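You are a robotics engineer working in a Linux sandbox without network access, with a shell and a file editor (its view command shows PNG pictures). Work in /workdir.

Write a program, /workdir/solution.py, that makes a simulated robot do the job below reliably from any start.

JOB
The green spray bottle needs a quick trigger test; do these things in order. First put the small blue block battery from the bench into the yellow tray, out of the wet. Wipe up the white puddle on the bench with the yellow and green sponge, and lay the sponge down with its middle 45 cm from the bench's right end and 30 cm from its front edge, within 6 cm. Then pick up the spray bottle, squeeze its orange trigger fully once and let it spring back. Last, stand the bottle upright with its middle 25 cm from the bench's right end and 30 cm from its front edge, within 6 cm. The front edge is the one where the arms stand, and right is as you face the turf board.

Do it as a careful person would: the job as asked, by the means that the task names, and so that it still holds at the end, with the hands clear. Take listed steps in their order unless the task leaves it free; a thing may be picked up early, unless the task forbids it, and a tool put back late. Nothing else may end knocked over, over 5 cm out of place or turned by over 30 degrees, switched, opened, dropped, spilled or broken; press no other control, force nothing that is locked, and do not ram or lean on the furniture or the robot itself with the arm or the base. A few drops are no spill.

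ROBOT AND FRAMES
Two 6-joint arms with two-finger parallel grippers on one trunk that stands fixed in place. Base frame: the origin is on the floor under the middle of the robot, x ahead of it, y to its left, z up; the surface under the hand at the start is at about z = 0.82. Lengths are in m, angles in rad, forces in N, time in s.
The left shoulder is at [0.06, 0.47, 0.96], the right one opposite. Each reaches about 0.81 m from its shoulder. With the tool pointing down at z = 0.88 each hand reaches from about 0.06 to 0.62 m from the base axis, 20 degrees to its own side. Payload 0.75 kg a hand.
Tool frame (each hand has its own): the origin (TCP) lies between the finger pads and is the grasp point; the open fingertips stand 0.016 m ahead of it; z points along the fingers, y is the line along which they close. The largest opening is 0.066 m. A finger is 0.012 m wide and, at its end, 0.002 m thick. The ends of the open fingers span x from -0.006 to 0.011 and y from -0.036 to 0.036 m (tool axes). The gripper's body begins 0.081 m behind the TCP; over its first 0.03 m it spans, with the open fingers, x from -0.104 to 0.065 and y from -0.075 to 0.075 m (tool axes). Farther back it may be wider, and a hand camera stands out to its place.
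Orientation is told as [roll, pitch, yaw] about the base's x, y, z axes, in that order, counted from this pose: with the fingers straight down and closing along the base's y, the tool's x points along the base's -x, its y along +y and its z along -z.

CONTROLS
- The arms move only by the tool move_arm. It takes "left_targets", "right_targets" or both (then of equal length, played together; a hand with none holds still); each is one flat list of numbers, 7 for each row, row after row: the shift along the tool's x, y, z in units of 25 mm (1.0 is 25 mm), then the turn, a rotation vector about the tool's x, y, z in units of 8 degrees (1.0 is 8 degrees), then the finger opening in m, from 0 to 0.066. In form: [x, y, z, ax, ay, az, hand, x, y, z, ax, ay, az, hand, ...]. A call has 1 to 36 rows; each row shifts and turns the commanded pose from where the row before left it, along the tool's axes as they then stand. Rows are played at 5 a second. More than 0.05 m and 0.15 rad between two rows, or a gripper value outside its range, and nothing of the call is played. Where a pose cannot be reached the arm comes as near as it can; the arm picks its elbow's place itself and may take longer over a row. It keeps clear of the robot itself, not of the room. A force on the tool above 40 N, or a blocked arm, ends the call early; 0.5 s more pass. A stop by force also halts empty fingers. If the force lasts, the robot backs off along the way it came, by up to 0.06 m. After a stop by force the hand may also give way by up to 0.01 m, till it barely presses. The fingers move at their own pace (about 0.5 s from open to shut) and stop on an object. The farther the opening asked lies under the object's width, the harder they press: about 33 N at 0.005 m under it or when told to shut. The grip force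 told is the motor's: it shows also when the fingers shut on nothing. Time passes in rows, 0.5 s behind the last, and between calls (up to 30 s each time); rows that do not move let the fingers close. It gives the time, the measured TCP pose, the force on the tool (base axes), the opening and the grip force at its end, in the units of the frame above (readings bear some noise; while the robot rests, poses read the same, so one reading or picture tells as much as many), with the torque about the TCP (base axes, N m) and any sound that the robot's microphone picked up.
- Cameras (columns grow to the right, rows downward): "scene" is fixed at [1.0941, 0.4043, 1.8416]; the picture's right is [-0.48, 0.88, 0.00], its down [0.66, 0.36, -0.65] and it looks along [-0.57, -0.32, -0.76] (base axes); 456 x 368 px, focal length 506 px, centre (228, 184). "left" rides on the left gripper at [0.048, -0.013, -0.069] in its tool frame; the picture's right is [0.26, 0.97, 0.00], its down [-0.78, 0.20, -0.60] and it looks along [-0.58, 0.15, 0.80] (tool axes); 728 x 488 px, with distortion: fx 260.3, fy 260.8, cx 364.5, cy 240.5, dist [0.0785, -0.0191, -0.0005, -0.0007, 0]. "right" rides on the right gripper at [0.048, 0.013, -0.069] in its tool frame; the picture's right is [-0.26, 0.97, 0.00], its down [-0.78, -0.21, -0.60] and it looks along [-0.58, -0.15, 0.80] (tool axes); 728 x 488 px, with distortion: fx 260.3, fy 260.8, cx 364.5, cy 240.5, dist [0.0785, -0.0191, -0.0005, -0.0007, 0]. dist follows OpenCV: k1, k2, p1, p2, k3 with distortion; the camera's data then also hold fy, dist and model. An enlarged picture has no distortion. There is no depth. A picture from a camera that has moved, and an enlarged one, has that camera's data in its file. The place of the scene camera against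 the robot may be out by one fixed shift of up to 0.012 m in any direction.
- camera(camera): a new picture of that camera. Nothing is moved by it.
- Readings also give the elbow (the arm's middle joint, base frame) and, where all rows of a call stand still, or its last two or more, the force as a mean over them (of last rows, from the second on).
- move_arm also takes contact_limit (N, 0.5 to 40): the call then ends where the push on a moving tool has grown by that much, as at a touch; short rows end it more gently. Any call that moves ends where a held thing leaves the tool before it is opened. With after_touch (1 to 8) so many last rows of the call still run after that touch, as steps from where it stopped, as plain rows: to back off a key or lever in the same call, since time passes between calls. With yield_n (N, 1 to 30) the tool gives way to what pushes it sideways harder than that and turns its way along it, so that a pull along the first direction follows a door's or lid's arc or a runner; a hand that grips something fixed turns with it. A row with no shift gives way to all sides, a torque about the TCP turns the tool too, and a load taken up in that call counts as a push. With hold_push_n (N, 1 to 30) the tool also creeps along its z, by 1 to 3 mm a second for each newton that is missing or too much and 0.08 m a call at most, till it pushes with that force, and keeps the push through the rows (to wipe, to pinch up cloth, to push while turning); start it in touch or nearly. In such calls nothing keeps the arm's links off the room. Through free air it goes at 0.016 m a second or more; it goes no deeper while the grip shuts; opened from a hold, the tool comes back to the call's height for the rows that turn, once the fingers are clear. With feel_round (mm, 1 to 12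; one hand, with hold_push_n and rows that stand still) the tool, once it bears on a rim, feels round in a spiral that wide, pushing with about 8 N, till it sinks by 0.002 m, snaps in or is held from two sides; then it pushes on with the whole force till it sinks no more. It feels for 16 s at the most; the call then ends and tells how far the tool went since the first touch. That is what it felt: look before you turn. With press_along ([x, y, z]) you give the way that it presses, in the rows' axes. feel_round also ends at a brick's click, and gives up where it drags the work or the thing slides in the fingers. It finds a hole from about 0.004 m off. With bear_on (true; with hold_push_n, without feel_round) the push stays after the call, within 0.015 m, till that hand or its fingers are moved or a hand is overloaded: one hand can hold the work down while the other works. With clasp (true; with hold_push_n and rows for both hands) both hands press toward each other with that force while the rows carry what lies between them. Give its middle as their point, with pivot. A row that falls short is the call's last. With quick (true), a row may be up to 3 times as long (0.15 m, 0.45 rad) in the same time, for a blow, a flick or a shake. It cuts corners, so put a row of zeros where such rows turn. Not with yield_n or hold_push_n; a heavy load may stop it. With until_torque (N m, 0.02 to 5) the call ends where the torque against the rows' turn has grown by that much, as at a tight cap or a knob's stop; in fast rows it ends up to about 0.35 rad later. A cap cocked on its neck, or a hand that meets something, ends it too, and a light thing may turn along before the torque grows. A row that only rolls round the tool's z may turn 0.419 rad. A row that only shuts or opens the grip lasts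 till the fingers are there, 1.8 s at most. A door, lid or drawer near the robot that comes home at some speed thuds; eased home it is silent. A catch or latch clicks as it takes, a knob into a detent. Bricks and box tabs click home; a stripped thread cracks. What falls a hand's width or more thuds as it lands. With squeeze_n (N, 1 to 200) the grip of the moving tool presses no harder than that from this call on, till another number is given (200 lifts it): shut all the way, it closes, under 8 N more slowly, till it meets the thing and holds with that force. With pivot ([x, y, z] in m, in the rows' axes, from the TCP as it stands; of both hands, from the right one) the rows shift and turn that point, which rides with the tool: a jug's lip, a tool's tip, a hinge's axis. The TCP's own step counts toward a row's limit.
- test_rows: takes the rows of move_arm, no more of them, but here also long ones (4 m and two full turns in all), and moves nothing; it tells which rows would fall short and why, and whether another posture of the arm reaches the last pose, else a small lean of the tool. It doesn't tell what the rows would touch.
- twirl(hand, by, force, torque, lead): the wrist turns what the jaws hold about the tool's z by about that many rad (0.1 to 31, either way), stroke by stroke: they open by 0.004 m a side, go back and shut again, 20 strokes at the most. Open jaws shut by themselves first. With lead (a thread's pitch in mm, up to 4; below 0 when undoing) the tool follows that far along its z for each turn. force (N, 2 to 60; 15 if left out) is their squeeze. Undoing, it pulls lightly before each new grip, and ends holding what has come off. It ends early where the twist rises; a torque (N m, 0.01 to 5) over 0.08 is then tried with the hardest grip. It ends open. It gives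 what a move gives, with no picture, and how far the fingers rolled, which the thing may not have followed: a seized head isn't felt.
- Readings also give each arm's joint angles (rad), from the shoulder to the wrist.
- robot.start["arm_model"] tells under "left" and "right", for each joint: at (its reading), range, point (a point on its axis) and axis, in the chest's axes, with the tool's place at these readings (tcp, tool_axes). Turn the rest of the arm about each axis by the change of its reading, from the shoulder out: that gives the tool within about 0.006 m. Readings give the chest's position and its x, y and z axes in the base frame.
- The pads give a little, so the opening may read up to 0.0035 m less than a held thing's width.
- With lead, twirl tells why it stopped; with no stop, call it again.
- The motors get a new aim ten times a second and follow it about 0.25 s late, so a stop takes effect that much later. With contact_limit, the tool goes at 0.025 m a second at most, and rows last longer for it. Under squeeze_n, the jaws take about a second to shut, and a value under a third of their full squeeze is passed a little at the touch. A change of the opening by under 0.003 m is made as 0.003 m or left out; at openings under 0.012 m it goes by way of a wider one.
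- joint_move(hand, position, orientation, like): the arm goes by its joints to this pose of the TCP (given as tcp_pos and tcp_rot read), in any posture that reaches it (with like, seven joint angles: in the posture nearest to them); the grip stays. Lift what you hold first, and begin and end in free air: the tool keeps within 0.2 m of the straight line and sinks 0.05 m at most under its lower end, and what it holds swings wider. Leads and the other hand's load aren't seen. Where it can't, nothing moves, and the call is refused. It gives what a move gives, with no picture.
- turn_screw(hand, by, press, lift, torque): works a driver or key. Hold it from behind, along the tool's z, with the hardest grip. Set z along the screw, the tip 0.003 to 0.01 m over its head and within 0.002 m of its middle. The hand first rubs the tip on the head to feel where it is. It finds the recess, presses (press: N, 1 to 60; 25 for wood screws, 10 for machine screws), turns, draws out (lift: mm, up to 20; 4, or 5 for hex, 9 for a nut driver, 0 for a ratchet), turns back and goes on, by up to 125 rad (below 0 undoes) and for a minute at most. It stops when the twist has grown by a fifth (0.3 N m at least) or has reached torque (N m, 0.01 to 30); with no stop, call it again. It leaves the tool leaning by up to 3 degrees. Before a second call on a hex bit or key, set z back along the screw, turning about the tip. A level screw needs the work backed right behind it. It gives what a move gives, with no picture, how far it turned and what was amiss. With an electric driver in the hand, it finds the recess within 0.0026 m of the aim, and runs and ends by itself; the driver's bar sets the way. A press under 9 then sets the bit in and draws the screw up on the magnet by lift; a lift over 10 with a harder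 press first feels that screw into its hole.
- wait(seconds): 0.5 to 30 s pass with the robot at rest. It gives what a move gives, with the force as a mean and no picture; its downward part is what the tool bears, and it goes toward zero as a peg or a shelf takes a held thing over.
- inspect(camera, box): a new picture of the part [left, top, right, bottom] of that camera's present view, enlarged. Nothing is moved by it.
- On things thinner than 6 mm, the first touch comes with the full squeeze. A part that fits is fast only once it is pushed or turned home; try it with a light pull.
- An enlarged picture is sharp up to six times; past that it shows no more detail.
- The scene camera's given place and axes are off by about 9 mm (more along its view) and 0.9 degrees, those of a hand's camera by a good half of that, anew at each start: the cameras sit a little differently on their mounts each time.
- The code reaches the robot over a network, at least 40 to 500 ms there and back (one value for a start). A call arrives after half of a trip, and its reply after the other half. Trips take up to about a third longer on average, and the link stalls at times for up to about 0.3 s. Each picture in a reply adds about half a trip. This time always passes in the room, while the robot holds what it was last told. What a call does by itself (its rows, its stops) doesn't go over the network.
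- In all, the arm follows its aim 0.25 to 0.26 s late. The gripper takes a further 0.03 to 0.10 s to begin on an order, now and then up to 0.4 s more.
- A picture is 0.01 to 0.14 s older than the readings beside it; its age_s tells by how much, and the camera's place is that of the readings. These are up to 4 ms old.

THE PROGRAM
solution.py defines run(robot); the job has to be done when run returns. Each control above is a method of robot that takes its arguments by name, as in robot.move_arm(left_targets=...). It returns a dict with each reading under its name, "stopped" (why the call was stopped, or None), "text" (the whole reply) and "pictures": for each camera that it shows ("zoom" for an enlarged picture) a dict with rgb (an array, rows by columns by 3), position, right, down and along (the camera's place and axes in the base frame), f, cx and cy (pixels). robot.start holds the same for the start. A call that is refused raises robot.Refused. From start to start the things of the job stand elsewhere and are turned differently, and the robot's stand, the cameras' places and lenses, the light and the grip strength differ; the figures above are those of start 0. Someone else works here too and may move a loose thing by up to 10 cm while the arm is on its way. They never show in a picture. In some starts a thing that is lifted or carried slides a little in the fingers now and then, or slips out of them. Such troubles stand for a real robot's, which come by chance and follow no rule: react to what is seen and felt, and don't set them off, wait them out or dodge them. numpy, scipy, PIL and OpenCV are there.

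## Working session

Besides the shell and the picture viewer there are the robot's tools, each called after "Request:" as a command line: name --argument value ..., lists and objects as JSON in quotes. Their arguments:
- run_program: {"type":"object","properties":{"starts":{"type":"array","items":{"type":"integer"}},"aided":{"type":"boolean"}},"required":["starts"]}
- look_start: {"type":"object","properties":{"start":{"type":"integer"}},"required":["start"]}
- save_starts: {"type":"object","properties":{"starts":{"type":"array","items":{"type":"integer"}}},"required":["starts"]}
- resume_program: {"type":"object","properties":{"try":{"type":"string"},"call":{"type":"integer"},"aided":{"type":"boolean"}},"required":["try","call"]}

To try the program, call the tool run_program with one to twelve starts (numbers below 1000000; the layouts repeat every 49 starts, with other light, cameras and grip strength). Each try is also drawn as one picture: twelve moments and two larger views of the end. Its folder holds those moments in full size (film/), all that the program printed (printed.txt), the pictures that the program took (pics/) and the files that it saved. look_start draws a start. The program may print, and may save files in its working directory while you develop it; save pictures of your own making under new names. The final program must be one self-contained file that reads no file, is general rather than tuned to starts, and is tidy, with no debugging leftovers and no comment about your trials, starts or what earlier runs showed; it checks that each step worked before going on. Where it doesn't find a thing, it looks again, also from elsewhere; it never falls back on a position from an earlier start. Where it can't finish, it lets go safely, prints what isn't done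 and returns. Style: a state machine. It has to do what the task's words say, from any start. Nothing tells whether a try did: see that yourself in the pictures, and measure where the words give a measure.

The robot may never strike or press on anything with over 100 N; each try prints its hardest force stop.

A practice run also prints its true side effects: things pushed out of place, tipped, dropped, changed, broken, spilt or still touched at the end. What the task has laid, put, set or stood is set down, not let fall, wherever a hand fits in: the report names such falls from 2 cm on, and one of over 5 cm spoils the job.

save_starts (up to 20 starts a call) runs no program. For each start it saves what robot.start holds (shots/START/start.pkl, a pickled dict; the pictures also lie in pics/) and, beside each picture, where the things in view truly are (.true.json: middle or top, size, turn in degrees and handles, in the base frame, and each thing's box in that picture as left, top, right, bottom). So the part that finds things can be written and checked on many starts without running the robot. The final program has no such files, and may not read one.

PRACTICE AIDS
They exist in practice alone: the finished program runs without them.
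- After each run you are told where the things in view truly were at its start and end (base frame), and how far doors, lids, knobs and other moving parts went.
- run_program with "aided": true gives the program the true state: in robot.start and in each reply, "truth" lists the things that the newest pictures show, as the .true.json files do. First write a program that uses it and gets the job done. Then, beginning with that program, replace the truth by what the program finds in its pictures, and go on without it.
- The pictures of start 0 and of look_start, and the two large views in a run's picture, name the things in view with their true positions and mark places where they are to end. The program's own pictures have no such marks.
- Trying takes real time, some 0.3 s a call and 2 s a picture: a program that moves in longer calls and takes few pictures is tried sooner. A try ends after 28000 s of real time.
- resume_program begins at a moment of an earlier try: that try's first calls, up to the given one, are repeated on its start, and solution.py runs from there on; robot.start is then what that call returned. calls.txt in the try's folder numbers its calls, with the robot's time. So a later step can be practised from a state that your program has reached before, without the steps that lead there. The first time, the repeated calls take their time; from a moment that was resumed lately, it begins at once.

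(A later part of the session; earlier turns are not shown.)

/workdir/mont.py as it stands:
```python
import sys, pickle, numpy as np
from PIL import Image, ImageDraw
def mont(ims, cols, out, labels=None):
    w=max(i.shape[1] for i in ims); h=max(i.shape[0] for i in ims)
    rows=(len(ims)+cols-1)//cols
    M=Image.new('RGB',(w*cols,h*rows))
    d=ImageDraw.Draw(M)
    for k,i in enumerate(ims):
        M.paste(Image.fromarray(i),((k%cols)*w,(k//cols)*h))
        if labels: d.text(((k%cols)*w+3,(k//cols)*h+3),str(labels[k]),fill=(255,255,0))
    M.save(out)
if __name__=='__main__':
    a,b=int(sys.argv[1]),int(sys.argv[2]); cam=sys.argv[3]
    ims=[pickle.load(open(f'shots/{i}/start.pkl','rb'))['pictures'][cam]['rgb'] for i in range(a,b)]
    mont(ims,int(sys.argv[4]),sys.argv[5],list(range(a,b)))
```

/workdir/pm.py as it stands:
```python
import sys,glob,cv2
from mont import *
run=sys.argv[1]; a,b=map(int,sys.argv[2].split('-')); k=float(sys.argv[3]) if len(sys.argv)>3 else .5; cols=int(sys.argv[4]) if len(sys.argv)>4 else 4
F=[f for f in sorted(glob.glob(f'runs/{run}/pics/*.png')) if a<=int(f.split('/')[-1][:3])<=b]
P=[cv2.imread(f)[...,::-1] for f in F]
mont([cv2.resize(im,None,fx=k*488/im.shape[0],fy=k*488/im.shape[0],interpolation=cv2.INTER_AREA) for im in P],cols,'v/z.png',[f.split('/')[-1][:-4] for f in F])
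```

```bash
cd /workdir && cat src/40_arm.py
```

```text
# ---------------------------------------------------------------- arms

class Linkage:
    """The reach of one arm: where its elbow and wrist lie for a pose of the tool."""

    def __init__(self, model, chest):
        points = chest(model['point'])
        self.shoulder = points[1]
        self.upper = np.linalg.norm(points[3] - points[1])
        self.fore = np.linalg.norm(points[5] - points[3])
        self.hand = np.linalg.norm(chest(model['tcp']) - points[5])
        self.range = np.array(model['range'])
        self.most_stretch = 0.965
        self.joints = list(zip(points, np.array(model['axis']) @ chest.R.T, model['at']))

    def jacobian(self, angles, point):
        """How a point of the tool shifts and turns with each of the six joints that move."""
        frame, columns = WORLD, []
        for (pivot, axis, zero), angle in zip(self.joints, angles):
            pivot, axis = frame(pivot), frame.R @ axis
            columns.append(np.concatenate([cross(axis, point - pivot), axis]))
            rotation = turn(axis * (angle - zero))
            frame = Pose(pivot - rotation @ pivot, rotation) * frame
        return np.delete(columns, 2, axis=0).T

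    def bearing(self, point):
        return float(np.arctan2(point[1] - self.shoulder[1], point[0] - self.shoulder[0]))

    def stretch(self, pose):
        """How straight the arm is, from 0 to 1."""
        return float(np.linalg.norm(pose.backed(self.hand).p - self.shoulder) / (self.upper + self.fore))

    def solve(self, pose):
        """Elbow, wrist, and the wrist's twist, bend and roll."""
        y, z = pose.R[:, 1], pose.R[:, 2]
        wrist = pose.p - self.hand * z
        span = wrist - self.shoulder
        length = np.linalg.norm(span)
        out = heading(self.bearing(wrist))
        cosine = (self.upper ** 2 + length ** 2 - self.fore ** 2) / (2 * self.upper * length)
        rise = np.arctan2(span[2], span @ out) + np.arccos(np.clip(cosine, -1, 1))
        elbow = self.shoulder + self.upper * (np.cos(rise) * out + np.sin(rise) * UP)
        forearm = (wrist - elbow) / np.linalg.norm(wrist - elbow)
        side = np.array([-out[1], out[0], 0.0])
        below = cross(side, forearm)
        sign = 1.0 if z @ below >= 0 else -1.0
        bend = sign * np.arccos(np.clip(z @ forearm, -1, 1))
        twist = np.arctan2(sign * (z @ side), sign * (z @ below))
        hinge = np.cos(twist) * side - np.sin(twist) * below
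        roll = np.arctan2(cross(hinge, y) @ z, hinge @ y)
        return elbow, wrist, twist, bend, roll

    def slack(self, pose):
        """How far the pose lies within reach, roughly in metres; below zero it is out of reach."""
        _, wrist, _, bend, roll = self.solve(pose)
        return min((self.most_stretch - self.stretch(pose)) * (self.upper + self.fore),
                   np.linalg.norm((wrist - self.shoulder)[:2]) - 0.12,
                   0.2 * (self.range[5, 1] - 0.04 - bend), 0.2 * (abs(bend) - 0.2),
                   0.2 * (self.range[6, 1] - 0.06 - abs(roll)))

    def smooth(self, poses):
        """Whether the wrist stays bent down and rolls without a jump along these poses."""
        bends, rolls = np.array([self.solve(pose)[3:] for pose in poses]).T
        return bends.min() > 0 and np.abs(np.diff(rolls)).max() < 1.5

    def between(self, start, end):
        """The way from one pose to another as a function of 0..1; the wrist turns the way its range allows."""
        swing = wrap(end.azimuth - start.azimuth)
        rolled = self.solve(end)[4] - self.solve(start)[4]
        if abs(rolled + swing - wrap(self.bearing(end.p) - self.bearing(start.p))) > np.pi:
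            swing -= np.sign(swing) * 2 * np.pi
        rest = turn_vector((turn_z(swing) @ start.R).T @ end.R)
        angle = abs(swing) + np.linalg.norm(rest)
        return (lambda share: Pose(start.p + share * (end.p - start.p),
                                   turn_z(share * swing) @ start.R @ turn(share * rest))), angle


class Hand:
    """One hand: what it was told, what it reads, and by how much it truly lies off its readings."""

    def __init__(self, robot, side):
        self.robot, self.side, self.twin = robot, side, None
        chest = Pose(robot.start['chest position'], np.array(robot.start['chest axes']).T)
        self.linkage = Linkage(robot.start['arm_model'][side], chest)
        self.reply = robot.start
        self.aim = self.read
        self.opening = OPEN
        view = View(robot.start['pictures'][side])
        self.mount, self.mount_found, self.wood = self.read.inverse() * view.camera, False, view.wood
        self.error = np.zeros(6)
        self.aim_known = True
        self.mishaps = []
        self.clicks = 0
        # By how much each joint's aim has to lead it against friction, going down and going up in angle.
        self.lead = np.array([[-0.0025, -0.018, -0.011, -0.004, -0.006, -0.003],
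                              [0.003, 0.015, 0.004, 0.003, 0.002, 0.003]])

    @property
    def read(self):
        rot = Rotation.from_euler('xyz', self.reply[self.side + '_tcp_rot']).as_matrix()
        return Pose(self.reply[self.side + '_tcp_pos'], rot @ TOOL_DOWN)

    @property
    def width(self):
        return float(self.reply[self.side + '_grip_width'])

    @property
    def holding(self):
        return self.width > 0.01 and self.reply[self.side + '_gripper_force'] > 1.5

    @property
    def pose(self):
        """The best guess at the tool's true pose."""
        return nudged(self.read, self.error)

    def as_read(self, pose):
        return nudged(pose, -self.error)

    def blocks(self):
        """This gripper and its forearm as obstacles for the other arm."""
        elbow, wrist = self.linkage.solve(self.read)[:2]
        return [block(self.pose, (-0.1, -0.075, -self.linkage.hand), (0.065, 0.075, -0.075))] + [
            block(WORLD, point - 0.04, point + 0.04) for point in np.linspace(wrist, elbow, 4)]

    def play(self, aims):
        """Plays one row for each aim, and goes on after a stop that was a false alarm."""
        alarms = 0
        while aims:
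            batch, rows = aims[:36], []
            for last, aim in zip([self.aim] + batch, batch):
                step = last.inverse() * aim
                rows += [*(step.p / 0.025), *(turn_vector(step.R) / np.radians(8)), self.opening]
            reply = self.robot.move_arm(**{self.side + '_targets': [float(x) for x in rows]})
            stopped, played = self._arrived(reply, batch[-1]), len(batch)
            if stopped:
                alarms += 1
                if alarms > 8 or not self._false_alarm(stopped):
                    raise Setback(f'the {self.side} arm {stopped}')
                nearest = np.argmin([np.linalg.norm(aim.p - self.aim.p) for aim in batch])
                played = min(nearest + 2, len(batch))
            aims = (self.steps(self.aim, aims[played - 1], 0.02) if stopped else []) + aims[played:]

    def _arrived(self, reply, aim):
        """Takes over a reply; gives why the arm was stopped, if it was."""
        self.reply = self.twin.reply = reply
        self.aim = aim
        self.clicks += 'heard: click' in reply['text']
        for hand in (self, self.twin):
            if reply['stopped'] or f'{hand.side} hand out of reach' in reply['text']:
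                hand.aim, hand.aim_known = hand.read, False
        return reply['stopped']

    def _false_alarm(self, stopped):
        """Near its full stretch the arm's own friction reads as a large force, and foam may seem to slip."""
        if 'left the tool' in stopped:
            return self.holding
        return 'force' in stopped and self.linkage.stretch(self.read) > 0.935

    def steps(self, start, end, pace):
        way, angle = self.linkage.between(start, end)
        count = max(1, int(np.ceil(max(np.linalg.norm(end.p - start.p) / pace, angle / min(0.13, 8 * pace)))))
        return [way((k + 1) / count) for k in range(count)]

    def move(self, *poses, pace=0.03):
        """Goes through the poses; pace is the length of a row."""
        aims = [self.aim]
        for pose in poses:
            aims += self.steps(aims[-1], self.as_read(pose), pace)
        self.play(aims[1:])

    def swing(self, pose):
        """Goes to a pose by the joints, which lets the wrist pass through its straight position."""
        wanted = self.as_read(pose)
        like = list(self.reply[self.side + '_joint angles'][:4]) + list(self.linkage.solve(wanted)[2:])
        reply = self.robot.joint_move(
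            hand=self.side, position=wanted.p.tolist(), like=[float(angle) for angle in like],
            orientation=Rotation.from_matrix(wanted.R @ TOOL_DOWN).as_euler('xyz').tolist())
        self.aim_known = True
        if self._arrived(reply, wanted):
            raise Setback(f"the {self.side} arm {reply['stopped']}")

    def creep(self, pose, pace=0.005, floor=-np.inf):
        """Goes a short way exactly, each joint aiming ahead by its friction; above the floor that is learnt anew."""
        wanted, read = self.as_read(pose), self.read
        jacobian = self.linkage.jacobian(self.reply[self.side + '_joint angles'], read.p)
        inverse = np.linalg.pinv(jacobian, 0.004)
        travel, lag = inverse @ gap(wanted, read), inverse @ gap(self.aim, read)
        way = (travel > 0).astype(int)
        lead = self.lead.copy()
        lead[:, 1] -= 0.15 * max(0.0, np.linalg.norm((read.p - self.linkage.shoulder)[:2]) - 0.3) ** 2
        ahead = jacobian @ np.where(np.abs(travel) > 0.001, lead[way, range(6)], np.clip(lag, *lead))
        aims = [read] + self.steps(read, wanted, pace)
        aims.insert(-1, aims[-2].toward(aims[-1], 0.7))
        aims = [nudged(aim, ahead) for aim in aims]
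        self.play(self.steps(self.aim, aims[0], 0.04) + aims[1:])
        if self.pose.p[2] > floor:
            moved, lag = inverse @ gap(self.read, read), inverse @ gap(self.aim, self.read)
            for k in np.flatnonzero(np.abs(travel) > 0.002):
                stuck = moved[k] / travel[k] < 0.3
                miss = np.clip(lag[k] + stuck * 0.004 * np.sign(travel[k]) - lead[way[k], k], -0.016, 0.016)
                self.lead[:, k] += miss * np.where(np.arange(2) == way[k], 0.55, 0.0 if stuck else 0.25)

    def settle(self, pose, tolerance=0.0013, pace=0.005, floor=-np.inf):
        for _ in range(3):
            self.creep(pose, pace, floor)
            if np.abs(self.pose.p - pose.p).max() < tolerance:
                break

    def touch_down(self, pose, deepest=0.035):
        """Lowers the hand onto what lies under it, expected at pose, till it no longer follows its aim."""
        self.settle(pose.raised(0.015), 0.003, 0.008, pose.p[2] + 0.009)
        self.creep(pose.raised(0.006), 0.004, np.inf)
        for height in np.arange(-0.001, -deepest, -0.007):
            before = self.pose.p[2]
            self.creep(pose.raised(height), 0.004, np.inf)
            if before - self.pose.p[2] < 0.004 and self.pose.p[2] - pose.p[2] - height > 0.004:
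                self.play([self.aim.raised(0.005)])
                return
        raise Setback('nothing was felt under the hand')

    def rub(self, start, end, press):
        """Slides what is held along the bench, with the aim so far under it that the arm presses lightly."""
        count = int(np.linalg.norm(end.p - start.p) / 0.035) + 1
        for share in np.arange(1, count + 1) / count:
            self.creep(start.toward(end, share).raised(-press), 0.008, end.p[2] + 0.005)
            note('stroke', 1000*(self.pose.p - start.toward(end, share).p))

    def grip(self, opening):
        self.opening = float(np.clip(opening, 0.0, OPEN))
        self.play([self.aim] * 3)

    def look(self):
        """A new view from this hand's camera, with the fingers masked out."""
        view = View(self.robot.camera(camera=self.side)['pictures'][self.side], self.wood)
        if not self.mount_found:
            self._find_mount(view)
        view.tool, view.mount = self.pose, self.mount
        view.hide(fingers(self.width), self.mount.inverse(), 3)
        return view

    def _find_mount(self, view):
        """Sees from the fingers' outlines where the camera truly sits on the hand."""
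        given, seen = self.mount, view.seen
        view.hide(fingers(self.width, [FINGER_ROOT]), given.inverse(), 30)
        fit = fit_edges(view, fingers(self.width, [BLADE]), lambda values: nudged(given, values).inverse(),
                        [0.005] * 6, (35, 25, 16, 10, 6, 4, 4))
        view.seen = seen
        if fit.share > 0.7 and len(fit.edges[0]) > 100:
            self.mount, self.mount_found = nudged(given, fit.values), True
```

```bash
cd /workdir && python3 pm.py 041_start238 33-53 0.6 3 && cp v/z.png v/z238.png; ls runs/041_start238; cat runs/041_start238/printed.txt; sed -n 1,110p runs/041_start238/calls.txt | cut -c1-160
```

```text
calls.txt
film
film.png
pics
printed.txt
solution.py
1 2.4 s move_arm
2 3.7 s move_arm
3 6.5 s move_arm
4 8.4 s move_arm
5 8.6 s camera
6 11.4 s move_arm
7 11.6 s camera
8 13.9 s move_arm
9 14.1 s camera
10 17.4 s move_arm
11 19.5 s move_arm
12 19.6 s camera
13 22.5 s move_arm
14 22.7 s camera
15 24.9 s move_arm
16 25.0 s camera
17 29.6 s move_arm
18 29.7 s camera
19 32.4 s move_arm
20 32.5 s camera
21 35.4 s move_arm
22 36.8 s move_arm
23 38.1 s move_arm
24 39.5 s move_arm
25 41.4 s move_arm
26 41.5 s camera
27 45.4 s move_arm
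28 45.5 s camera
29 47.9 s move_arm
30 48.1 s camera
31 50.1 s move_arm
32 50.2 s camera
33 52.3 s move_arm
34 53.7 s move_arm
35 55.4 s move_arm
36 56.2 s move_arm
37 57.9 s move_arm
38 59.8 s move_arm
39 62.0 s move_arm
40 64.5 s move_arm
41 64.6 s camera
42 71.0 s move_arm
43 71.1 s camera
44 73.8 s move_arm
45 73.9 s camera
46 75.8 s move_arm
47 76.0 s camera
48 77.8 s move_arm
49 79.1 s move_arm
50 80.5 s move_arm
51 81.8 s move_arm
52 83.4 s move_arm
53 83.6 s camera
54 85.6 s move_arm
55 87.1 s move_arm
56 88.9 s move_arm
57 93.8 s move_arm
58 95.5 s move_arm
59 96.9 s move_arm
60 98.2 s move_arm
61 99.8 s move_arm
62 101.3 s move_arm
63 102.9 s move_arm
64 103.8 s move_arm
65 105.7 s move_arm
66 107.7 s move_arm
67 109.8 s move_arm
68 111.8 s move_arm
69 113.5 s move_arm
70 115.1 s move_arm
71 117.0 s move_arm
72 118.8 s move_arm
73 120.7 s move_arm
74 122.5 s move_arm
75 124.4 s move_arm
76 126.3 s move_arm
77 128.1 s move_arm
78 130.4 s move_arm
79 132.2 s move_arm
80 134.9 s move_arm
81 137.4 s move_arm
82 137.6 s camera
83 140.2 s move_arm
84 141.1 s move_arm
85 142.6 s move_arm
86 144.0 s move_arm
87 145.5 s move_arm
88 147.1 s move_arm
89 148.0 s move_arm
90 149.4 s move_arm
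91 151.9 s move_arm
92 153.4 s move_arm
93 154.8 s move_arm
94 157.1 s move_arm
95 157.2 s camera
96 162.6 s move_arm
97 165.5 s move_arm
98 165.6 s camera
99 167.9 s move_arm
100 168.0 s camera
101 171.3 s move_arm
102 172.9 s move_arm
103 174.8 s move_arm
104 174.9 s camera
105 181.3 s move_arm
106 181.5 s camera
107 183.6 s move_arm
108 187.4 s joint_move
109 188.6 s move_arm
110 188.8 s camera
```

View /workdir/v/z238.png

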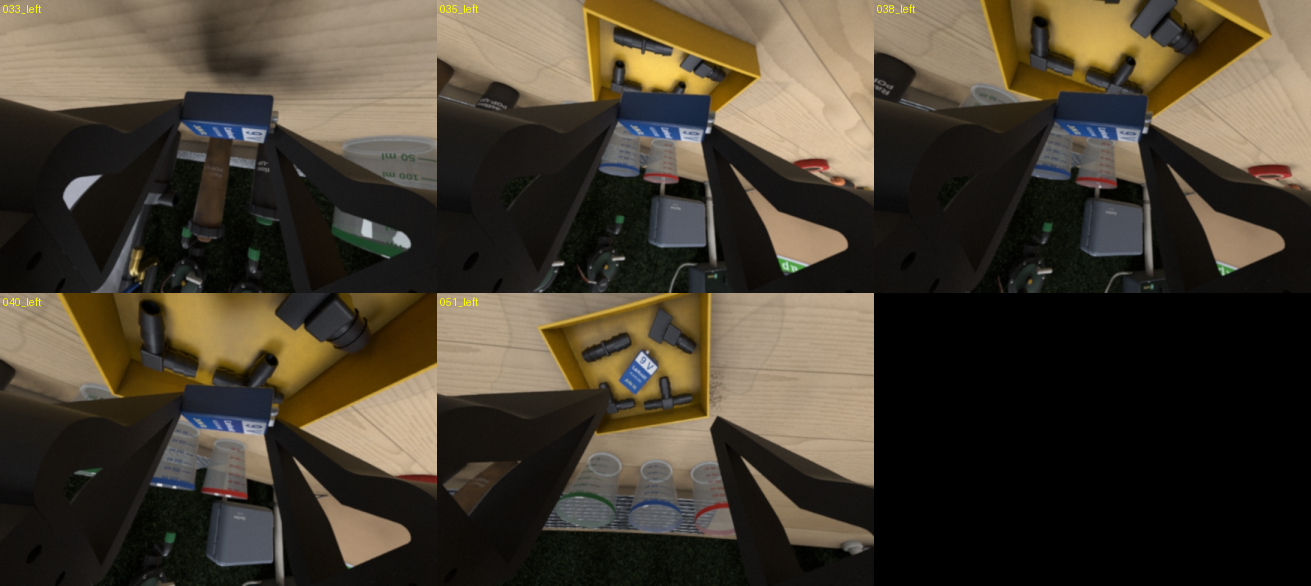

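```bash
cd /workdir && for r in 238 244 236 243; do echo $r; ls runs/041_start$r/pics | grep png | head -60 | tr '\n' ' '; echo; done; cat mont.py; cat harness.py | head -80; cat build.sh final.sh sm.sh
```

```text
238
000_left.png 000_right.png 000_scene.png 006_right.png 008_right.png 011_right.png 015_left.png 018_left.png 020_left.png 023_left.png 025_left.png 033_left.png 035_left.png 038_left.png 040_left.png 051_left.png 054_left.png 056_left.png 058_left.png 066_left.png 103_right.png 118_left.png 122_right.png 124_right.png 129_right.png 132_right.png 136_left.png 139_left.png 141_left.png 143_left.png 156_right.png 161_right.png 169_right.png 172_right.png 174_right.png 176_right.png 179_left.png 182_left.png 
244
000_left.png 000_right.png 000_scene.png 006_right.png 009_right.png 011_right.png 015_left.png 017_left.png 020_left.png 022_left.png 025_left.png 031_left.png 034_left.png 036_left.png 038_left.png 051_left.png 054_left.png 056_left.png 058_left.png 066_left.png 082_right.png 085_right.png 087_right.png 091_left.png 093_left.png 096_left.png 098_left.png 100_left.png 107_left.png 143_right.png 159_left.png 163_right.png 165_right.png 172_right.png 174_right.png 179_left.png 181_left.png 183_left.png 185_left.png 197_right.png 202_right.png 212_right.png 214_right.png 216_right.png 219_right.png 222_left.png 224_left.png 
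236
000_left.png 000_right.png 000_scene.png 007_right.png 009_right.png 012_right.png 016_left.png 018_left.png 021_left.png 023_left.png 026_left.png 034_left.png 036_left.png 039_left.png 042_left.png 056_left.png 058_left.png 061_left.png 063_left.png 069_left.png 105_right.png 119_left.png 123_right.png 125_right.png 130_right.png 132_right.png 137_left.png 139_left.png 141_left.png 143_left.png 155_right.png 159_right.png 169_right.png 171_right.png 173_right.png 175_right.png 179_left.png 181_left.png 
243
000_left.png 000_right.png 000_scene.png 006_right.png 009_right.png 011_right.png 015_left.png 018_left.png 020_left.png 024_right.png 027_right.png 032_right.png 035_right.png 049_right.png 051_right.png 054_right.png 056_right.png 060_left.png 063_left.png 067_right.png 069_right.png 072_right.png 076_left.png 078_left.png 082_right.png 084_right.png 087_right.png 090_left.png 093_left.png 096_left.png 098_left.png 105_left.png 108_left.png 111_left.png 113_left.png 116_left.png 129_left.png 131_left.png 133_left.png 136_left.png 140_left.png 175_right.png 190_left.png 195_right.png 197_right.png 204_right.png 206_right.png 210_left.png 213_left.png 215_left.png 217_left.png 227_right.png 230_right.png 240_right.png 242_right.png 244_right.png 246_right.png 250_left.png 252_left.png 
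import sys, pickle, numpy as np
from PIL import Image, ImageDraw
def mont(ims, cols, out, labels=None):
    w=max(i.shape[1] for i in ims); h=max(i.shape[0] for i in ims)
    rows=(len(ims)+cols-1)//cols
    M=Image.new('RGB',(w*cols,h*rows))
    d=ImageDraw.Draw(M)
    for k,i in enumerate(ims):
        M.paste(Image.fromarray(i),((k%cols)*w,(k//cols)*h))
        if labels: d.text(((k%cols)*w+3,(k//cols)*h+3),str(labels[k]),fill=(255,255,0))
    M.save(out)
if __name__=='__main__':
    a,b=int(sys.argv[1]),int(sys.argv[2]); cam=sys.argv[3]
    ims=[pickle.load(open(f'shots/{i}/start.pkl','rb'))['pictures'][cam]['rgb'] for i in range(a,b)]
    mont(ims,int(sys.argv[4]),sys.argv[5],list(range(a,b)))

# ======== development harness
import pickle as _pk, time as _tm
_LOG=[]
np.set_printoptions(suppress=True,linewidth=200)
def note(*a): open('log.txt','a').write(' '.join(str(np.round(x,3 if np.abs(x).max(initial=0)<1 else 1)) if isinstance(x,(np.ndarray,float)) else str(x) for x in a)+'\n')
class _Rec:
    def __init__(s,r): s._r=r; s.start=r.start; s.Refused=r.Refused; s._keep('start',{},r.start)
    def _keep(s,name,kw,rep):
        rep=dict(rep); rep['pictures']={k:{**p,'rgb':cv2.imencode('.png',np.ascontiguousarray(p['rgb']))[1]} for k,p in rep.get('pictures',{}).items()}
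        _LOG.append((name,kw,rep))
    def __getattr__(s,name):
        def call(**kw):
            rep=getattr(s._r,name)(**kw); s._keep(name,kw,rep)
            if name!='camera' and name!='inspect':
                h='left' if 'left_targets' in kw or kw.get('hand')=='left' else 'right'
                extra=[l for l in rep['text'].split('\n') if not l.startswith(('left_','right_','time','chest')) and 'joints allow' not in l]
                note(f'  #{len(_LOG)-1}',rep['time'],h[0],len(kw.get(h+'_targets',[]))//7,{k:v for k,v in kw.items() if 'targets' not in k} or '',rep[h+'_tcp_pos'],'F',rep[h+'_ft_force'],'w',rep[h+'_grip_width'],rep[h+'_gripper_force'],extra or '')
            else: note(f'  #{len(_LOG)-1}',name,kw)
            return rep
        return call
_run=run
def run(robot):
    try: _run(_Rec(robot))
    finally: _pk.dump(_LOG,open('rec.pkl','wb')); note('cpu',_tm.process_time())
def azl(g): return f"az{np.degrees(np.arctan2(-g.R[0,1],g.R[1,1])):.0f} ln{np.degrees(np.arccos(-g.R[2,2])):.0f}"
#!/bin/sh
cd /workdir; cat src/*.py > sol.py; cat sol.py harness.py > solution.py
#!/bin/sh
# the deliverable: sources without the note lines and without the harness
cd /workdir; cat src/*.py | grep -v "^ *note(" > solution.py
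python3 -m py_compile solution.py; awk 'length>120{print FILENAME": "FNR": "length}' solution.py; grep -n "note(\|azl" solution.py; wc -l solution.py
#!/bin/sh
# short log of runs: sm.sh RUNPREFIX [pattern]
for d in /workdir/runs/$1*; do echo "== $(basename $d)"; grep -E "${2:-^(survey|SETBACK|.* plan|still|sponge entry|cpu)|heard|left the|stopped}" $d/log.txt | cut -c1-${3:-210}; grep -v "^[a-z_]*: " $d/printed.txt | tail -12; done
```

```bash
cd /workdir && cat > pq.py <<'E'
import sys,glob,cv2
from mont import *
k=float(sys.argv[1]); cols=int(sys.argv[2]); P=[];L=[]
for a in sys.argv[3:]:
    run,ns=a.split(':')
    for n in ns.split(','):
        f=glob.glob(f'runs/{run}/pics/{int(n):03d}_*.png')[0]
        im=cv2.imread(f)[...,::-1]
        P.append(cv2.resize(im[:330,150:580],None,fx=k,fy=k,interpolation=cv2.INTER_CUBIC)); L.append(run+' '+n)
mont(P,cols,'v/z.png',L)
E
python3 pq.py 0.9 4 041_start238:20,38,40,51 041_start244:20,36,38,51 041_start236:21,39,42,56 041_start243:20,113,116,129
```

```text
(no output)
```

View /workdir/v/z.png

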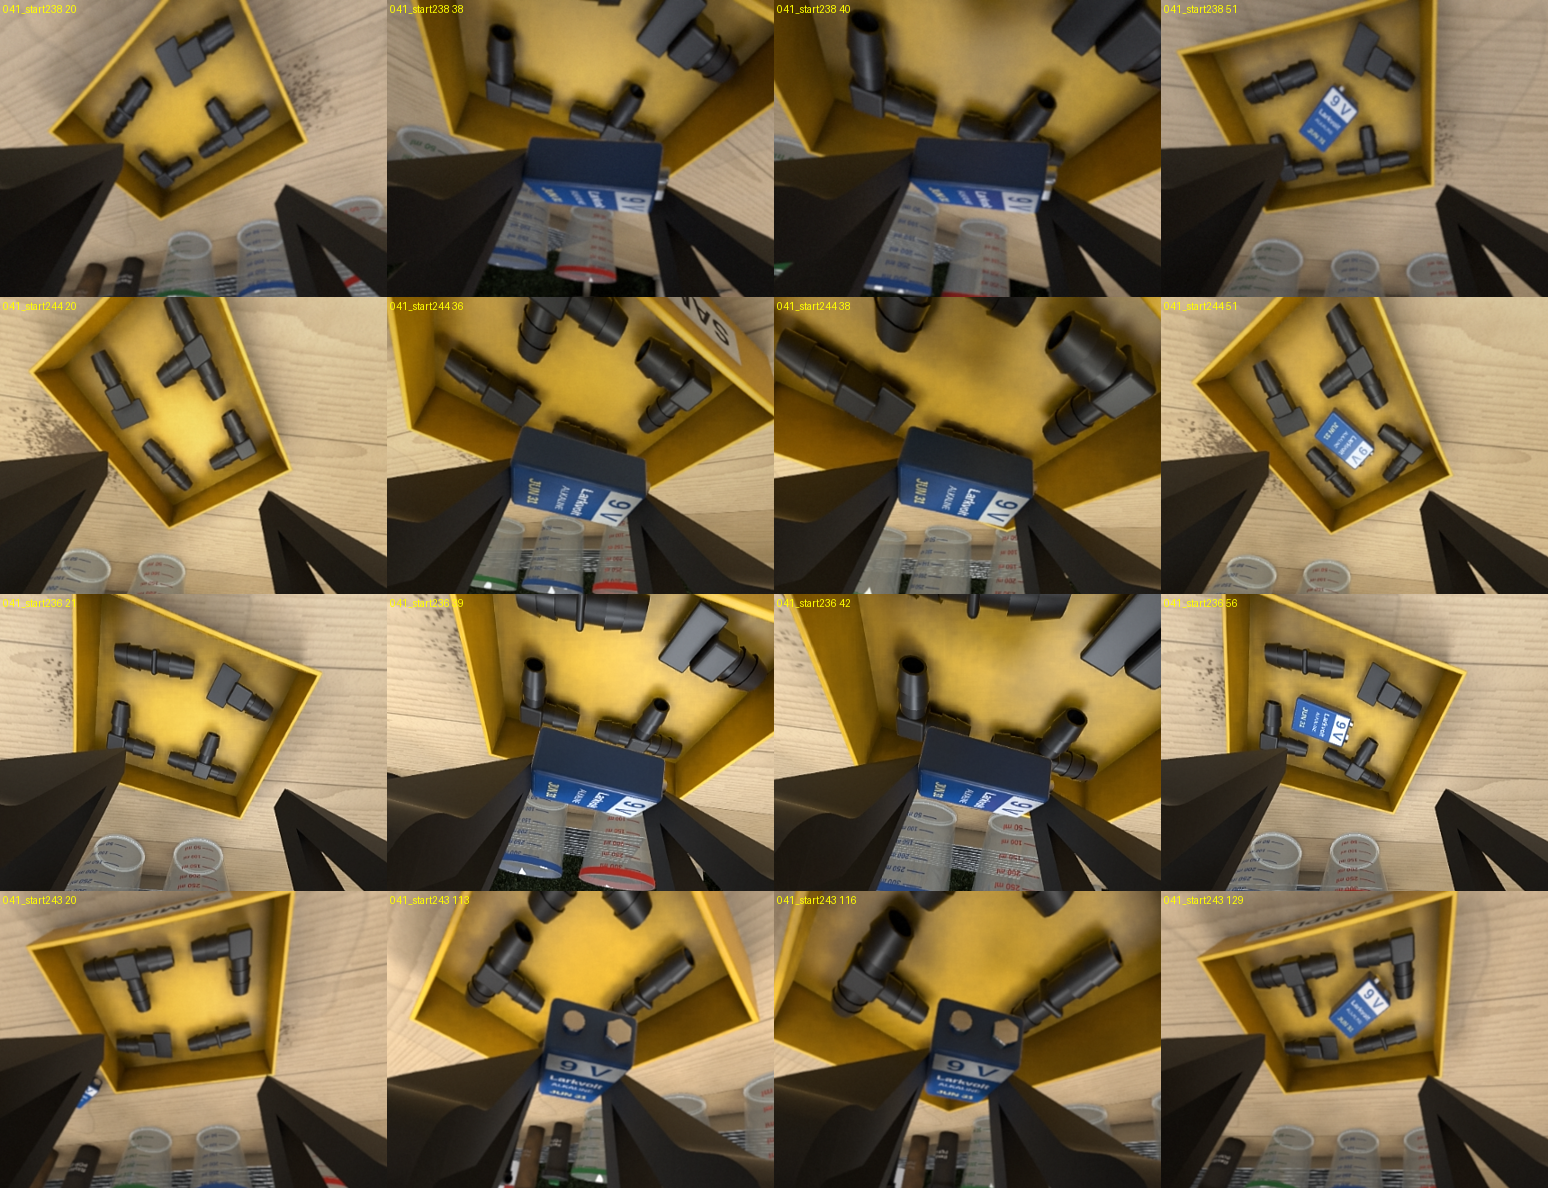

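```bash
cd /workdir && cat t49.py; cat replay.py; cat src/20_shapes.py; ./build.sh
```

```text
# replays a harness run with its own solution.py up to a call, leaving the Job for experiments
import sys, re, numpy as np
from rec import load
class Stop(BaseException): pass
class Tape:
    Refused=RuntimeError
    def __init__(s,L,upto): s.L=L; s.start=L[0][2]; s.n=0; s.upto=upto
    def __getattr__(s,name):
        def call(**kw):
            s.n+=1
            if s.n>s.upto: raise Stop
            assert s.L[s.n][0]==name,(s.n,name,s.L[s.n][0])
            return s.L[s.n][2]
        return call
def job_at(run,upto,src=None):
    G={}; text=open(src or f'runs/{run}/solution.py').read()
    exec(text,G); G['note']=lambda *a: None
    job=G['Job'](Tape(load(run),upto))
    try: job.run()
    except Stop: pass
    return job,G
from dev import *
from rec import load
class Replay:
    """hands back the recorded replies"""
    Refused=RuntimeError
    def __init__(s,L): s.L=L; s.start=L[0][2]; s.n=0
    def camera(s,camera): return s.L[s.n][2]
def views_of(run,upto):
    L=load(run); R=Replay(L); H={h:Hand(R,h) for h in('left','right')}; V={H['right']:[],H['left']:[]}
    for n,(name,kw,rep) in enumerate(L[:upto+1]):
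        R.n=n
        if name in('move_arm','joint_move'):
            for h in H.values(): h.reply=rep
        elif name=='camera' and kw['camera']!='scene':
            h=H[kw['camera']]; V[h].append(h.look()); V[h][-1].n=n
    return H,V
def surveyed(run,upto):
    H,V=views_of(run,upto); allv=sum(V.values(),[])
    groups={k:agreeing(sum((sightings(v,k,.06) for v in allv),[]),KINDS[k].period) for k in KINDS}
    err,things=adjust(V,{k:g for k,g in groups.items() if g},.06)
    return H,allv,things,groups


# ---------------------------------------------------------------- shapes
# A shape is a list of convex parts (colour, corners). Its origin is on the bench under its middle.

CELL = box((-0.0223, 0.0223), (-0.013, 0.013), (-0.0085, 0.0085))
BATTERY = [('print', CELL + 0.0085 * UP)]
TRAY = [('yellow', box((-0.075, 0.075), (-0.06, 0.06), (0.0, 0.04)))]
SPONGE = [('yellow', rounded(0.0945, 0.064, 0.0085, (0.002, 0.025))),
          ('green', rounded(0.0945, 0.064, 0.0085, (0.026, 0.0315)))]
# The bottle's x runs from its neck toward the nozzle.
BOTTLE = [('green', np.vstack([oval(0.0816, 0.051, (0.003, 0.079), 2.6), oval(0.072, 0.0475, (0.091,), 2.4),
                               oval(0.0256, 0.0256, (0.138,))])),
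          ('green', oval(0.027, 0.027, (0.135, 0.162))),
          ('orange', oval(0.033, 0.033, (0.162, 0.181))),
          ('orange', oval(0.0217, 0.0217, (0.181, 0.1945))),
          ('orange', slab([(0.0395, 0.202), (0.0317, 0.200), (0.0424, 0.1735), (0.0472, 0.1735)], 0.0128)),
          ('orange', slab([(0.0472, 0.1735), (0.0424, 0.1735), (0.0396, 0.1555), (0.0438, 0.1555)], 0.0128)),
          ('white', slab([(0.044, 0.225), (-0.0233, 0.2215), (-0.030, 0.217), (-0.035, 0.205), (-0.018, 0.192),
                          (0.012, 0.1945), (0.044, 0.204)], 0.023)),
          ('white', slab([(-0.035, 0.205), (-0.040, 0.186), (-0.034, 0.1805), (-0.018, 0.192)], 0.023)),
          ('orange', box((0.045, 0.058), (-0.0075, 0.0075), (0.207, 0.222)))]

# Fallen over, it rests on its shoulder and its head, which then points along x.
FALL = np.radians(95.7)
FALLEN = {f'bottle on its {side} side': Pose([-0.055, 0.0, 0.0333], turn([0.0, FALL, 0.0]) @ turn_z(angle))
          for side, angle in (('right', -np.pi / 2), ('left', np.pi / 2))}
FALLEN_NECK = np.array([0.096, 0.0, 0.0185])
POSTURES = {'bottle', *FALLEN}

# The colour to look for, the height and the size of that colour's patch, the turn after which the thing looks
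# the same, the point by which it is held, and the score below which it may have been mistaken for another thing.
Kind = namedtuple('Kind', 'shape colour height size period handle doubtful')
FLAT_BATTERY = Kind(BATTERY, 'blue', 0.012, 0.03, np.pi, (0.0, 0.0, 0.0085), 0)
# The battery's entry is replaced for as long as it lies askew.
KINDS = {'battery': FLAT_BATTERY,
         'tray': Kind(TRAY, 'yellow', 0.02, 0.125, np.pi, None, 0),
         'sponge': Kind(SPONGE, 'green', 0.03, 0.072, np.pi, (0.0, 0.0, 0.016), 0),
         'bottle': Kind(BOTTLE, 'green', 0.07, 0.08, 2 * np.pi, (0.0, 0.0, 0.2), 3),
         **{name: Kind([(colour, pose(corners)) for colour, corners in BOTTLE], 'green', 0.04, 0.085, 2 * np.pi,
                       FALLEN_NECK, 7) for name, pose in FALLEN.items()}}


def askew_battery(middle):
    """The Kind and the pose on the bench of a battery whose middle is at a pose, however that is turned."""
    upmost = max(*middle.R.T, *-middle.R.T, key=lambda axis: axis[2])
    level = upmost[2] > 0.965
    if level:
        middle = Pose(middle.p, turn(cross(upmost, UP)) @ middle.R)
    across = min(middle.R.T[1:], key=lambda axis: abs(axis[2]))
    pose = Pose.on_bench(*middle.p[:2], np.arctan2(-across[0], across[1]))
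    corners = (pose.inverse() * middle)(CELL)
    lowest = corners[:, 2].min()
    # A close fit comes out a little high; what is that near to the bench lies on it.
    corners -= (lowest if lowest < 0.011 else 0.004) * UP
    return FLAT_BATTERY._replace(shape=[('label', corners)], period=np.pi if level else 2 * np.pi,
                                 handle=corners.mean(axis=0)), pose


# A finger, in the tool's frame, with its pad at y = 0.
BLADE = np.vstack([box((-0.0025, 0.0074), (0.0001, 0.0019), (0.0176,)), box((-0.0211, 0.0217), (0.0052,), (-0.035,)),
                   box((-0.02, 0.0181), (0.0249,), (-0.035,))])
FINGER_ROOT = np.vstack([BLADE[4:], box((-0.028, 0.028), (0.006, 0.027), (-0.046, -0.058)),
                         box((-0.02, 0.02), (0.008, 0.027), (-0.078,))])


def fingers(opening, parts=(BLADE, FINGER_ROOT)):
    """The two fingers as a shape in the tool's frame."""
    return [('dark', (part + [0, opening / 2, 0]) * [1, side, 1]) for side in (1, -1) for part in parts]


FINGERTIP = np.array([0.0074, 0.0, 0.0176])
GRIPPER_BODY = np.vstack([lattice((-0.033, 0.033), (-0.075, 0.075), (-0.1, -0.078), 0.023),
                          lattice((-0.11, -0.05), (-0.025, 0.025), (-0.14, -0.085), 0.028),
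                          lattice((0.045, 0.068), (-0.03, 0.03), (-0.095, -0.068), 0.028)])


def finger_points(opening):
    """Points along the edges of both fingers."""
    blade = [BLADE[tip] + share * (BLADE[root] - BLADE[tip])
             for tip, root in ((0, 4), (2, 5), (1, 6), (3, 7)) for share in (0.0, 0.25, 0.5, 0.75)]
    return np.vstack([corners for _, corners in fingers(opening, (np.array(blade), FINGER_ROOT))])
```

Request:
run_program --starts '[238,244,236]'

```text
start 238: the program ran to its end; ended at 254 s after 152 calls; force stops 0; side effects: none; picture: runs/042_start238/film.png
truly, at the start (base frame, m): block battery middle [0.537, -0.038, 0.828], turned -6.0 degrees; samples tray middle [0.485, 0.157, 0.84], turned 106.0 degrees; sponge middle [0.321, 0.133, 0.836]; bench top top [0.565, 0.32, 0.82], turned -90.0 degrees; small spray bottle trigger middle [0.392, -0.209, 1.0], turned to -0.0 degrees (shut 0.0, open 20.0); small spray bottle middle [0.394, -0.178, 0.932], turned 87.0 degrees; barbed joiner middle [0.462, 0.12, 0.831], turned 114.0 degrees; barbed end stop middle [0.446, 0.187, 0.831], turned 96.0 degrees; barbed elbow middle [0.517, 0.127, 0.831], turned 105.0 degrees; barbed tee middle [0.5, 0.19, 0.831], turned 106.0 degrees; catch cup middle [0.661, 0.09, 0.868], turned -90.0 degrees; sprinkler cap with the green nozzle middle [0.676, -0.015, 0.911], turned -90.0 degrees; sprinkler cap with the brown nozzle middle [0.671, -0.085, 0.946], turned -90.0 degrees; sprinkler riser with the green nozzle middle [0.676, -0.015, 0.882], slid to -0.0 (shut 0.0, open 0.045); pipe offcut middle [0.346, 0.4, 0.828], turned -90.0 degrees; catch cup middle [0.671, 0.19, 0.868], turned -90.0 degrees
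truly, at the end (base frame, m): block battery middle [0.488, 0.144, 0.831], turned 24.0 degrees; samples tray middle [0.487, 0.156, 0.84], turned 106.0 degrees; sponge middle [0.484, -0.01, 0.836]; bench top top [0.565, 0.32, 0.82], turned -90.0 degrees; small spray bottle trigger middle [0.46, -0.219, 1.0], turned to -0.0 degrees (shut 0.0, open 20.0); small spray bottle middle [0.486, -0.203, 0.932], turned 30.0 degrees; pipe offcut middle [0.346, 0.4, 0.828], turned -90.0 degrees; measuring jug middle [0.31, 0.635, 0.892], turned -90.0 degrees; barbed end stop middle [0.448, 0.186, 0.831], turned 96.0 degrees; barbed tee middle [0.502, 0.19, 0.831], turned 101.0 degrees; barbed joiner middle [0.464, 0.118, 0.831], turned 114.0 degrees
truly, parts that move: small spray bottle trigger turns from 0 (shut) to 20 (open) degrees: -0 at the start, -0 to 20 on the way, -0 at the end; sprinkler riser with the green nozzle slides from 0 (shut) to 45 (open) mm: -0 at the start, -0 to -0 on the way, -0 at the end; sprinkler riser with the brown nozzle slides from 0 (shut) to 80 (open) mm: -0 at the start, -0 to -0 on the way, -0 at the end; station one bleed lever turns from 0 (shut) to 90 (open) degrees: 0 at the start, 0 to 0 on the way, 0 at the end; blue tap lever turns from 0 (shut) to 90 (open) degrees: 0 at the start, 0 to 0 on the way, 0 at the end; drip line bleed lever turns from 0 (shut) to 90 (open) degrees: 0 at the start, 0 to 0 on the way, 0 at the end

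start 244: the program ran to its end; ended at 309 s after 203 calls; force stops 0; side effects: none; picture: runs/042_start244/film.png
truly, at the start (base frame, m): block battery middle [0.622, 0.226, 0.828], turned -6.0 degrees; samples tray middle [0.518, 0.398, 0.84], turned -141.0 degrees; sponge middle [0.322, 0.229, 0.836]; bench top top [0.615, 0.42, 0.82], turned -90.0 degrees; small spray bottle trigger middle [0.427, -0.131, 1.0], turned to -0.0 degrees (shut 0.0, open 20.0); small spray bottle middle [0.431, -0.1, 0.932], turned 82.0 degrees; barbed end stop middle [0.506, 0.351, 0.831], turned -151.0 degrees; barbed tee middle [0.482, 0.398, 0.831], turned -141.0 degrees; pipe offcut middle [0.4, 0.5, 0.828], turned -90.0 degrees; barbed joiner middle [0.561, 0.392, 0.831], turned -133.0 degrees
truly, at the end (base frame, m): block battery middle [0.526, 0.403, 0.831], turned -35.0 degrees; samples tray middle [0.521, 0.398, 0.84], turned -141.0 degrees; sponge middle [0.546, 0.094, 0.836]; bench top top [0.615, 0.42, 0.82], turned -90.0 degrees; small spray bottle trigger middle [0.496, -0.145, 1.0], turned to -0.0 degrees (shut 0.0, open 20.0); small spray bottle middle [0.517, -0.123, 0.932], turned 45.0 degrees; pipe offcut middle [0.4, 0.5, 0.828], turned -90.0 degrees; barbed tee middle [0.484, 0.398, 0.831], turned -141.0 degrees; barbed end stop middle [0.509, 0.351, 0.831], turned -151.0 degrees; barbed elbow middle [0.536, 0.439, 0.831], turned -141.0 degrees; barbed joiner middle [0.564, 0.392, 0.831], turned -133.0 degrees; measuring jug middle [0.36, 0.735, 0.892], turned -90.0 degrees
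truly, parts that move: small spray bottle trigger turns from 0 (shut) to 20 (open) degrees: -0 at the start, -0 to 20 on the way, -0 at the end; sprinkler riser with the brown nozzle slides from 0 (shut) to 80 (open) mm: -0 at the start, -0 to -0 on the way, -0 at the end; sprinkler riser with the green nozzle slides from 0 (shut) to 45 (open) mm: -0 at the start, -0 to -0 on the way, -0 at the end
pick_battery: the battery is not in sight
pick_sponge: the sponge has left the fingers

start 236: the program ran to its end; ended at 274 s after 150 calls; force stops 0; side effects: none; picture: runs/042_start236/film.png
truly, at the start (base frame, m): block battery middle [0.63, 0.123, 0.828], turned -41.0 degrees; samples tray middle [0.565, 0.366, 0.84], turned 76.0 degrees; sponge middle [0.435, 0.182, 0.836]; bench top top [0.615, 0.42, 0.82], turned -90.0 degrees; small spray bottle trigger middle [0.324, -0.109, 1.0], turned to -0.0 degrees (shut 0.0, open 20.0); small spray bottle middle [0.294, -0.101, 0.932], turned 165.0 degrees; barbed joiner middle [0.527, 0.345, 0.831], turned 84.0 degrees; barbed elbow middle [0.578, 0.324, 0.831], turned 76.0 degrees; barbed end stop middle [0.546, 0.411, 0.831], turned 66.0 degrees; pipe offcut middle [0.412, 0.5, 0.828], turned -90.0 degrees; barbed tee middle [0.594, 0.388, 0.831], turned 76.0 degrees; filter head middle [0.732, -0.08, 0.917], turned -90.0 degrees; sprinkler cap with the brown nozzle middle [0.737, 0.015, 0.946], turned -90.0 degrees; filter bowl middle [0.732, -0.08, 0.861], turned -90.0 degrees; sprinkler riser with the brown nozzle middle [0.737, 0.015, 0.9], slid to -0.0 (shut 0.0, open 0.08)
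truly, at the end (base frame, m): block battery middle [0.57, 0.356, 0.831], turned -16.0 degrees; samples tray middle [0.567, 0.366, 0.84], turned 76.0 degrees; sponge middle [0.535, 0.093, 0.836]; bench top top [0.615, 0.42, 0.82], turned -90.0 degrees; small spray bottle trigger middle [0.576, -0.087, 1.0], turned to -0.0 degrees (shut 0.0, open 20.0); small spray bottle middle [0.549, -0.102, 0.932], turned -151.0 degrees; pipe offcut middle [0.412, 0.5, 0.828], turned -90.0 degrees; barbed joiner middle [0.529, 0.345, 0.831], turned 84.0 degrees; barbed end stop middle [0.548, 0.411, 0.831], turned 66.0 degrees; measuring jug middle [0.36, 0.735, 0.892], turned -90.0 degrees; barbed elbow middle [0.58, 0.324, 0.831], turned 76.0 degrees; barbed tee middle [0.599, 0.391, 0.831], turned 61.0 degrees
truly, parts that move: small spray bottle trigger turns from 0 (shut) to 20 (open) degrees: -0 at the start, -0 to 20 on the way, -0 at the end; sprinkler riser with the brown nozzle slides from 0 (shut) to 80 (open) mm: -0 at the start, -0 to -0 on the way, -0 at the end; sprinkler riser with the green nozzle slides from 0 (shut) to 45 (open) mm: -0 at the start, -0 to -0 on the way, -0 at the end; drip line bleed lever turns from 0 (shut) to 90 (open) degrees: 0 at the start, 0 to 0 on the way, 0 at the end
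```

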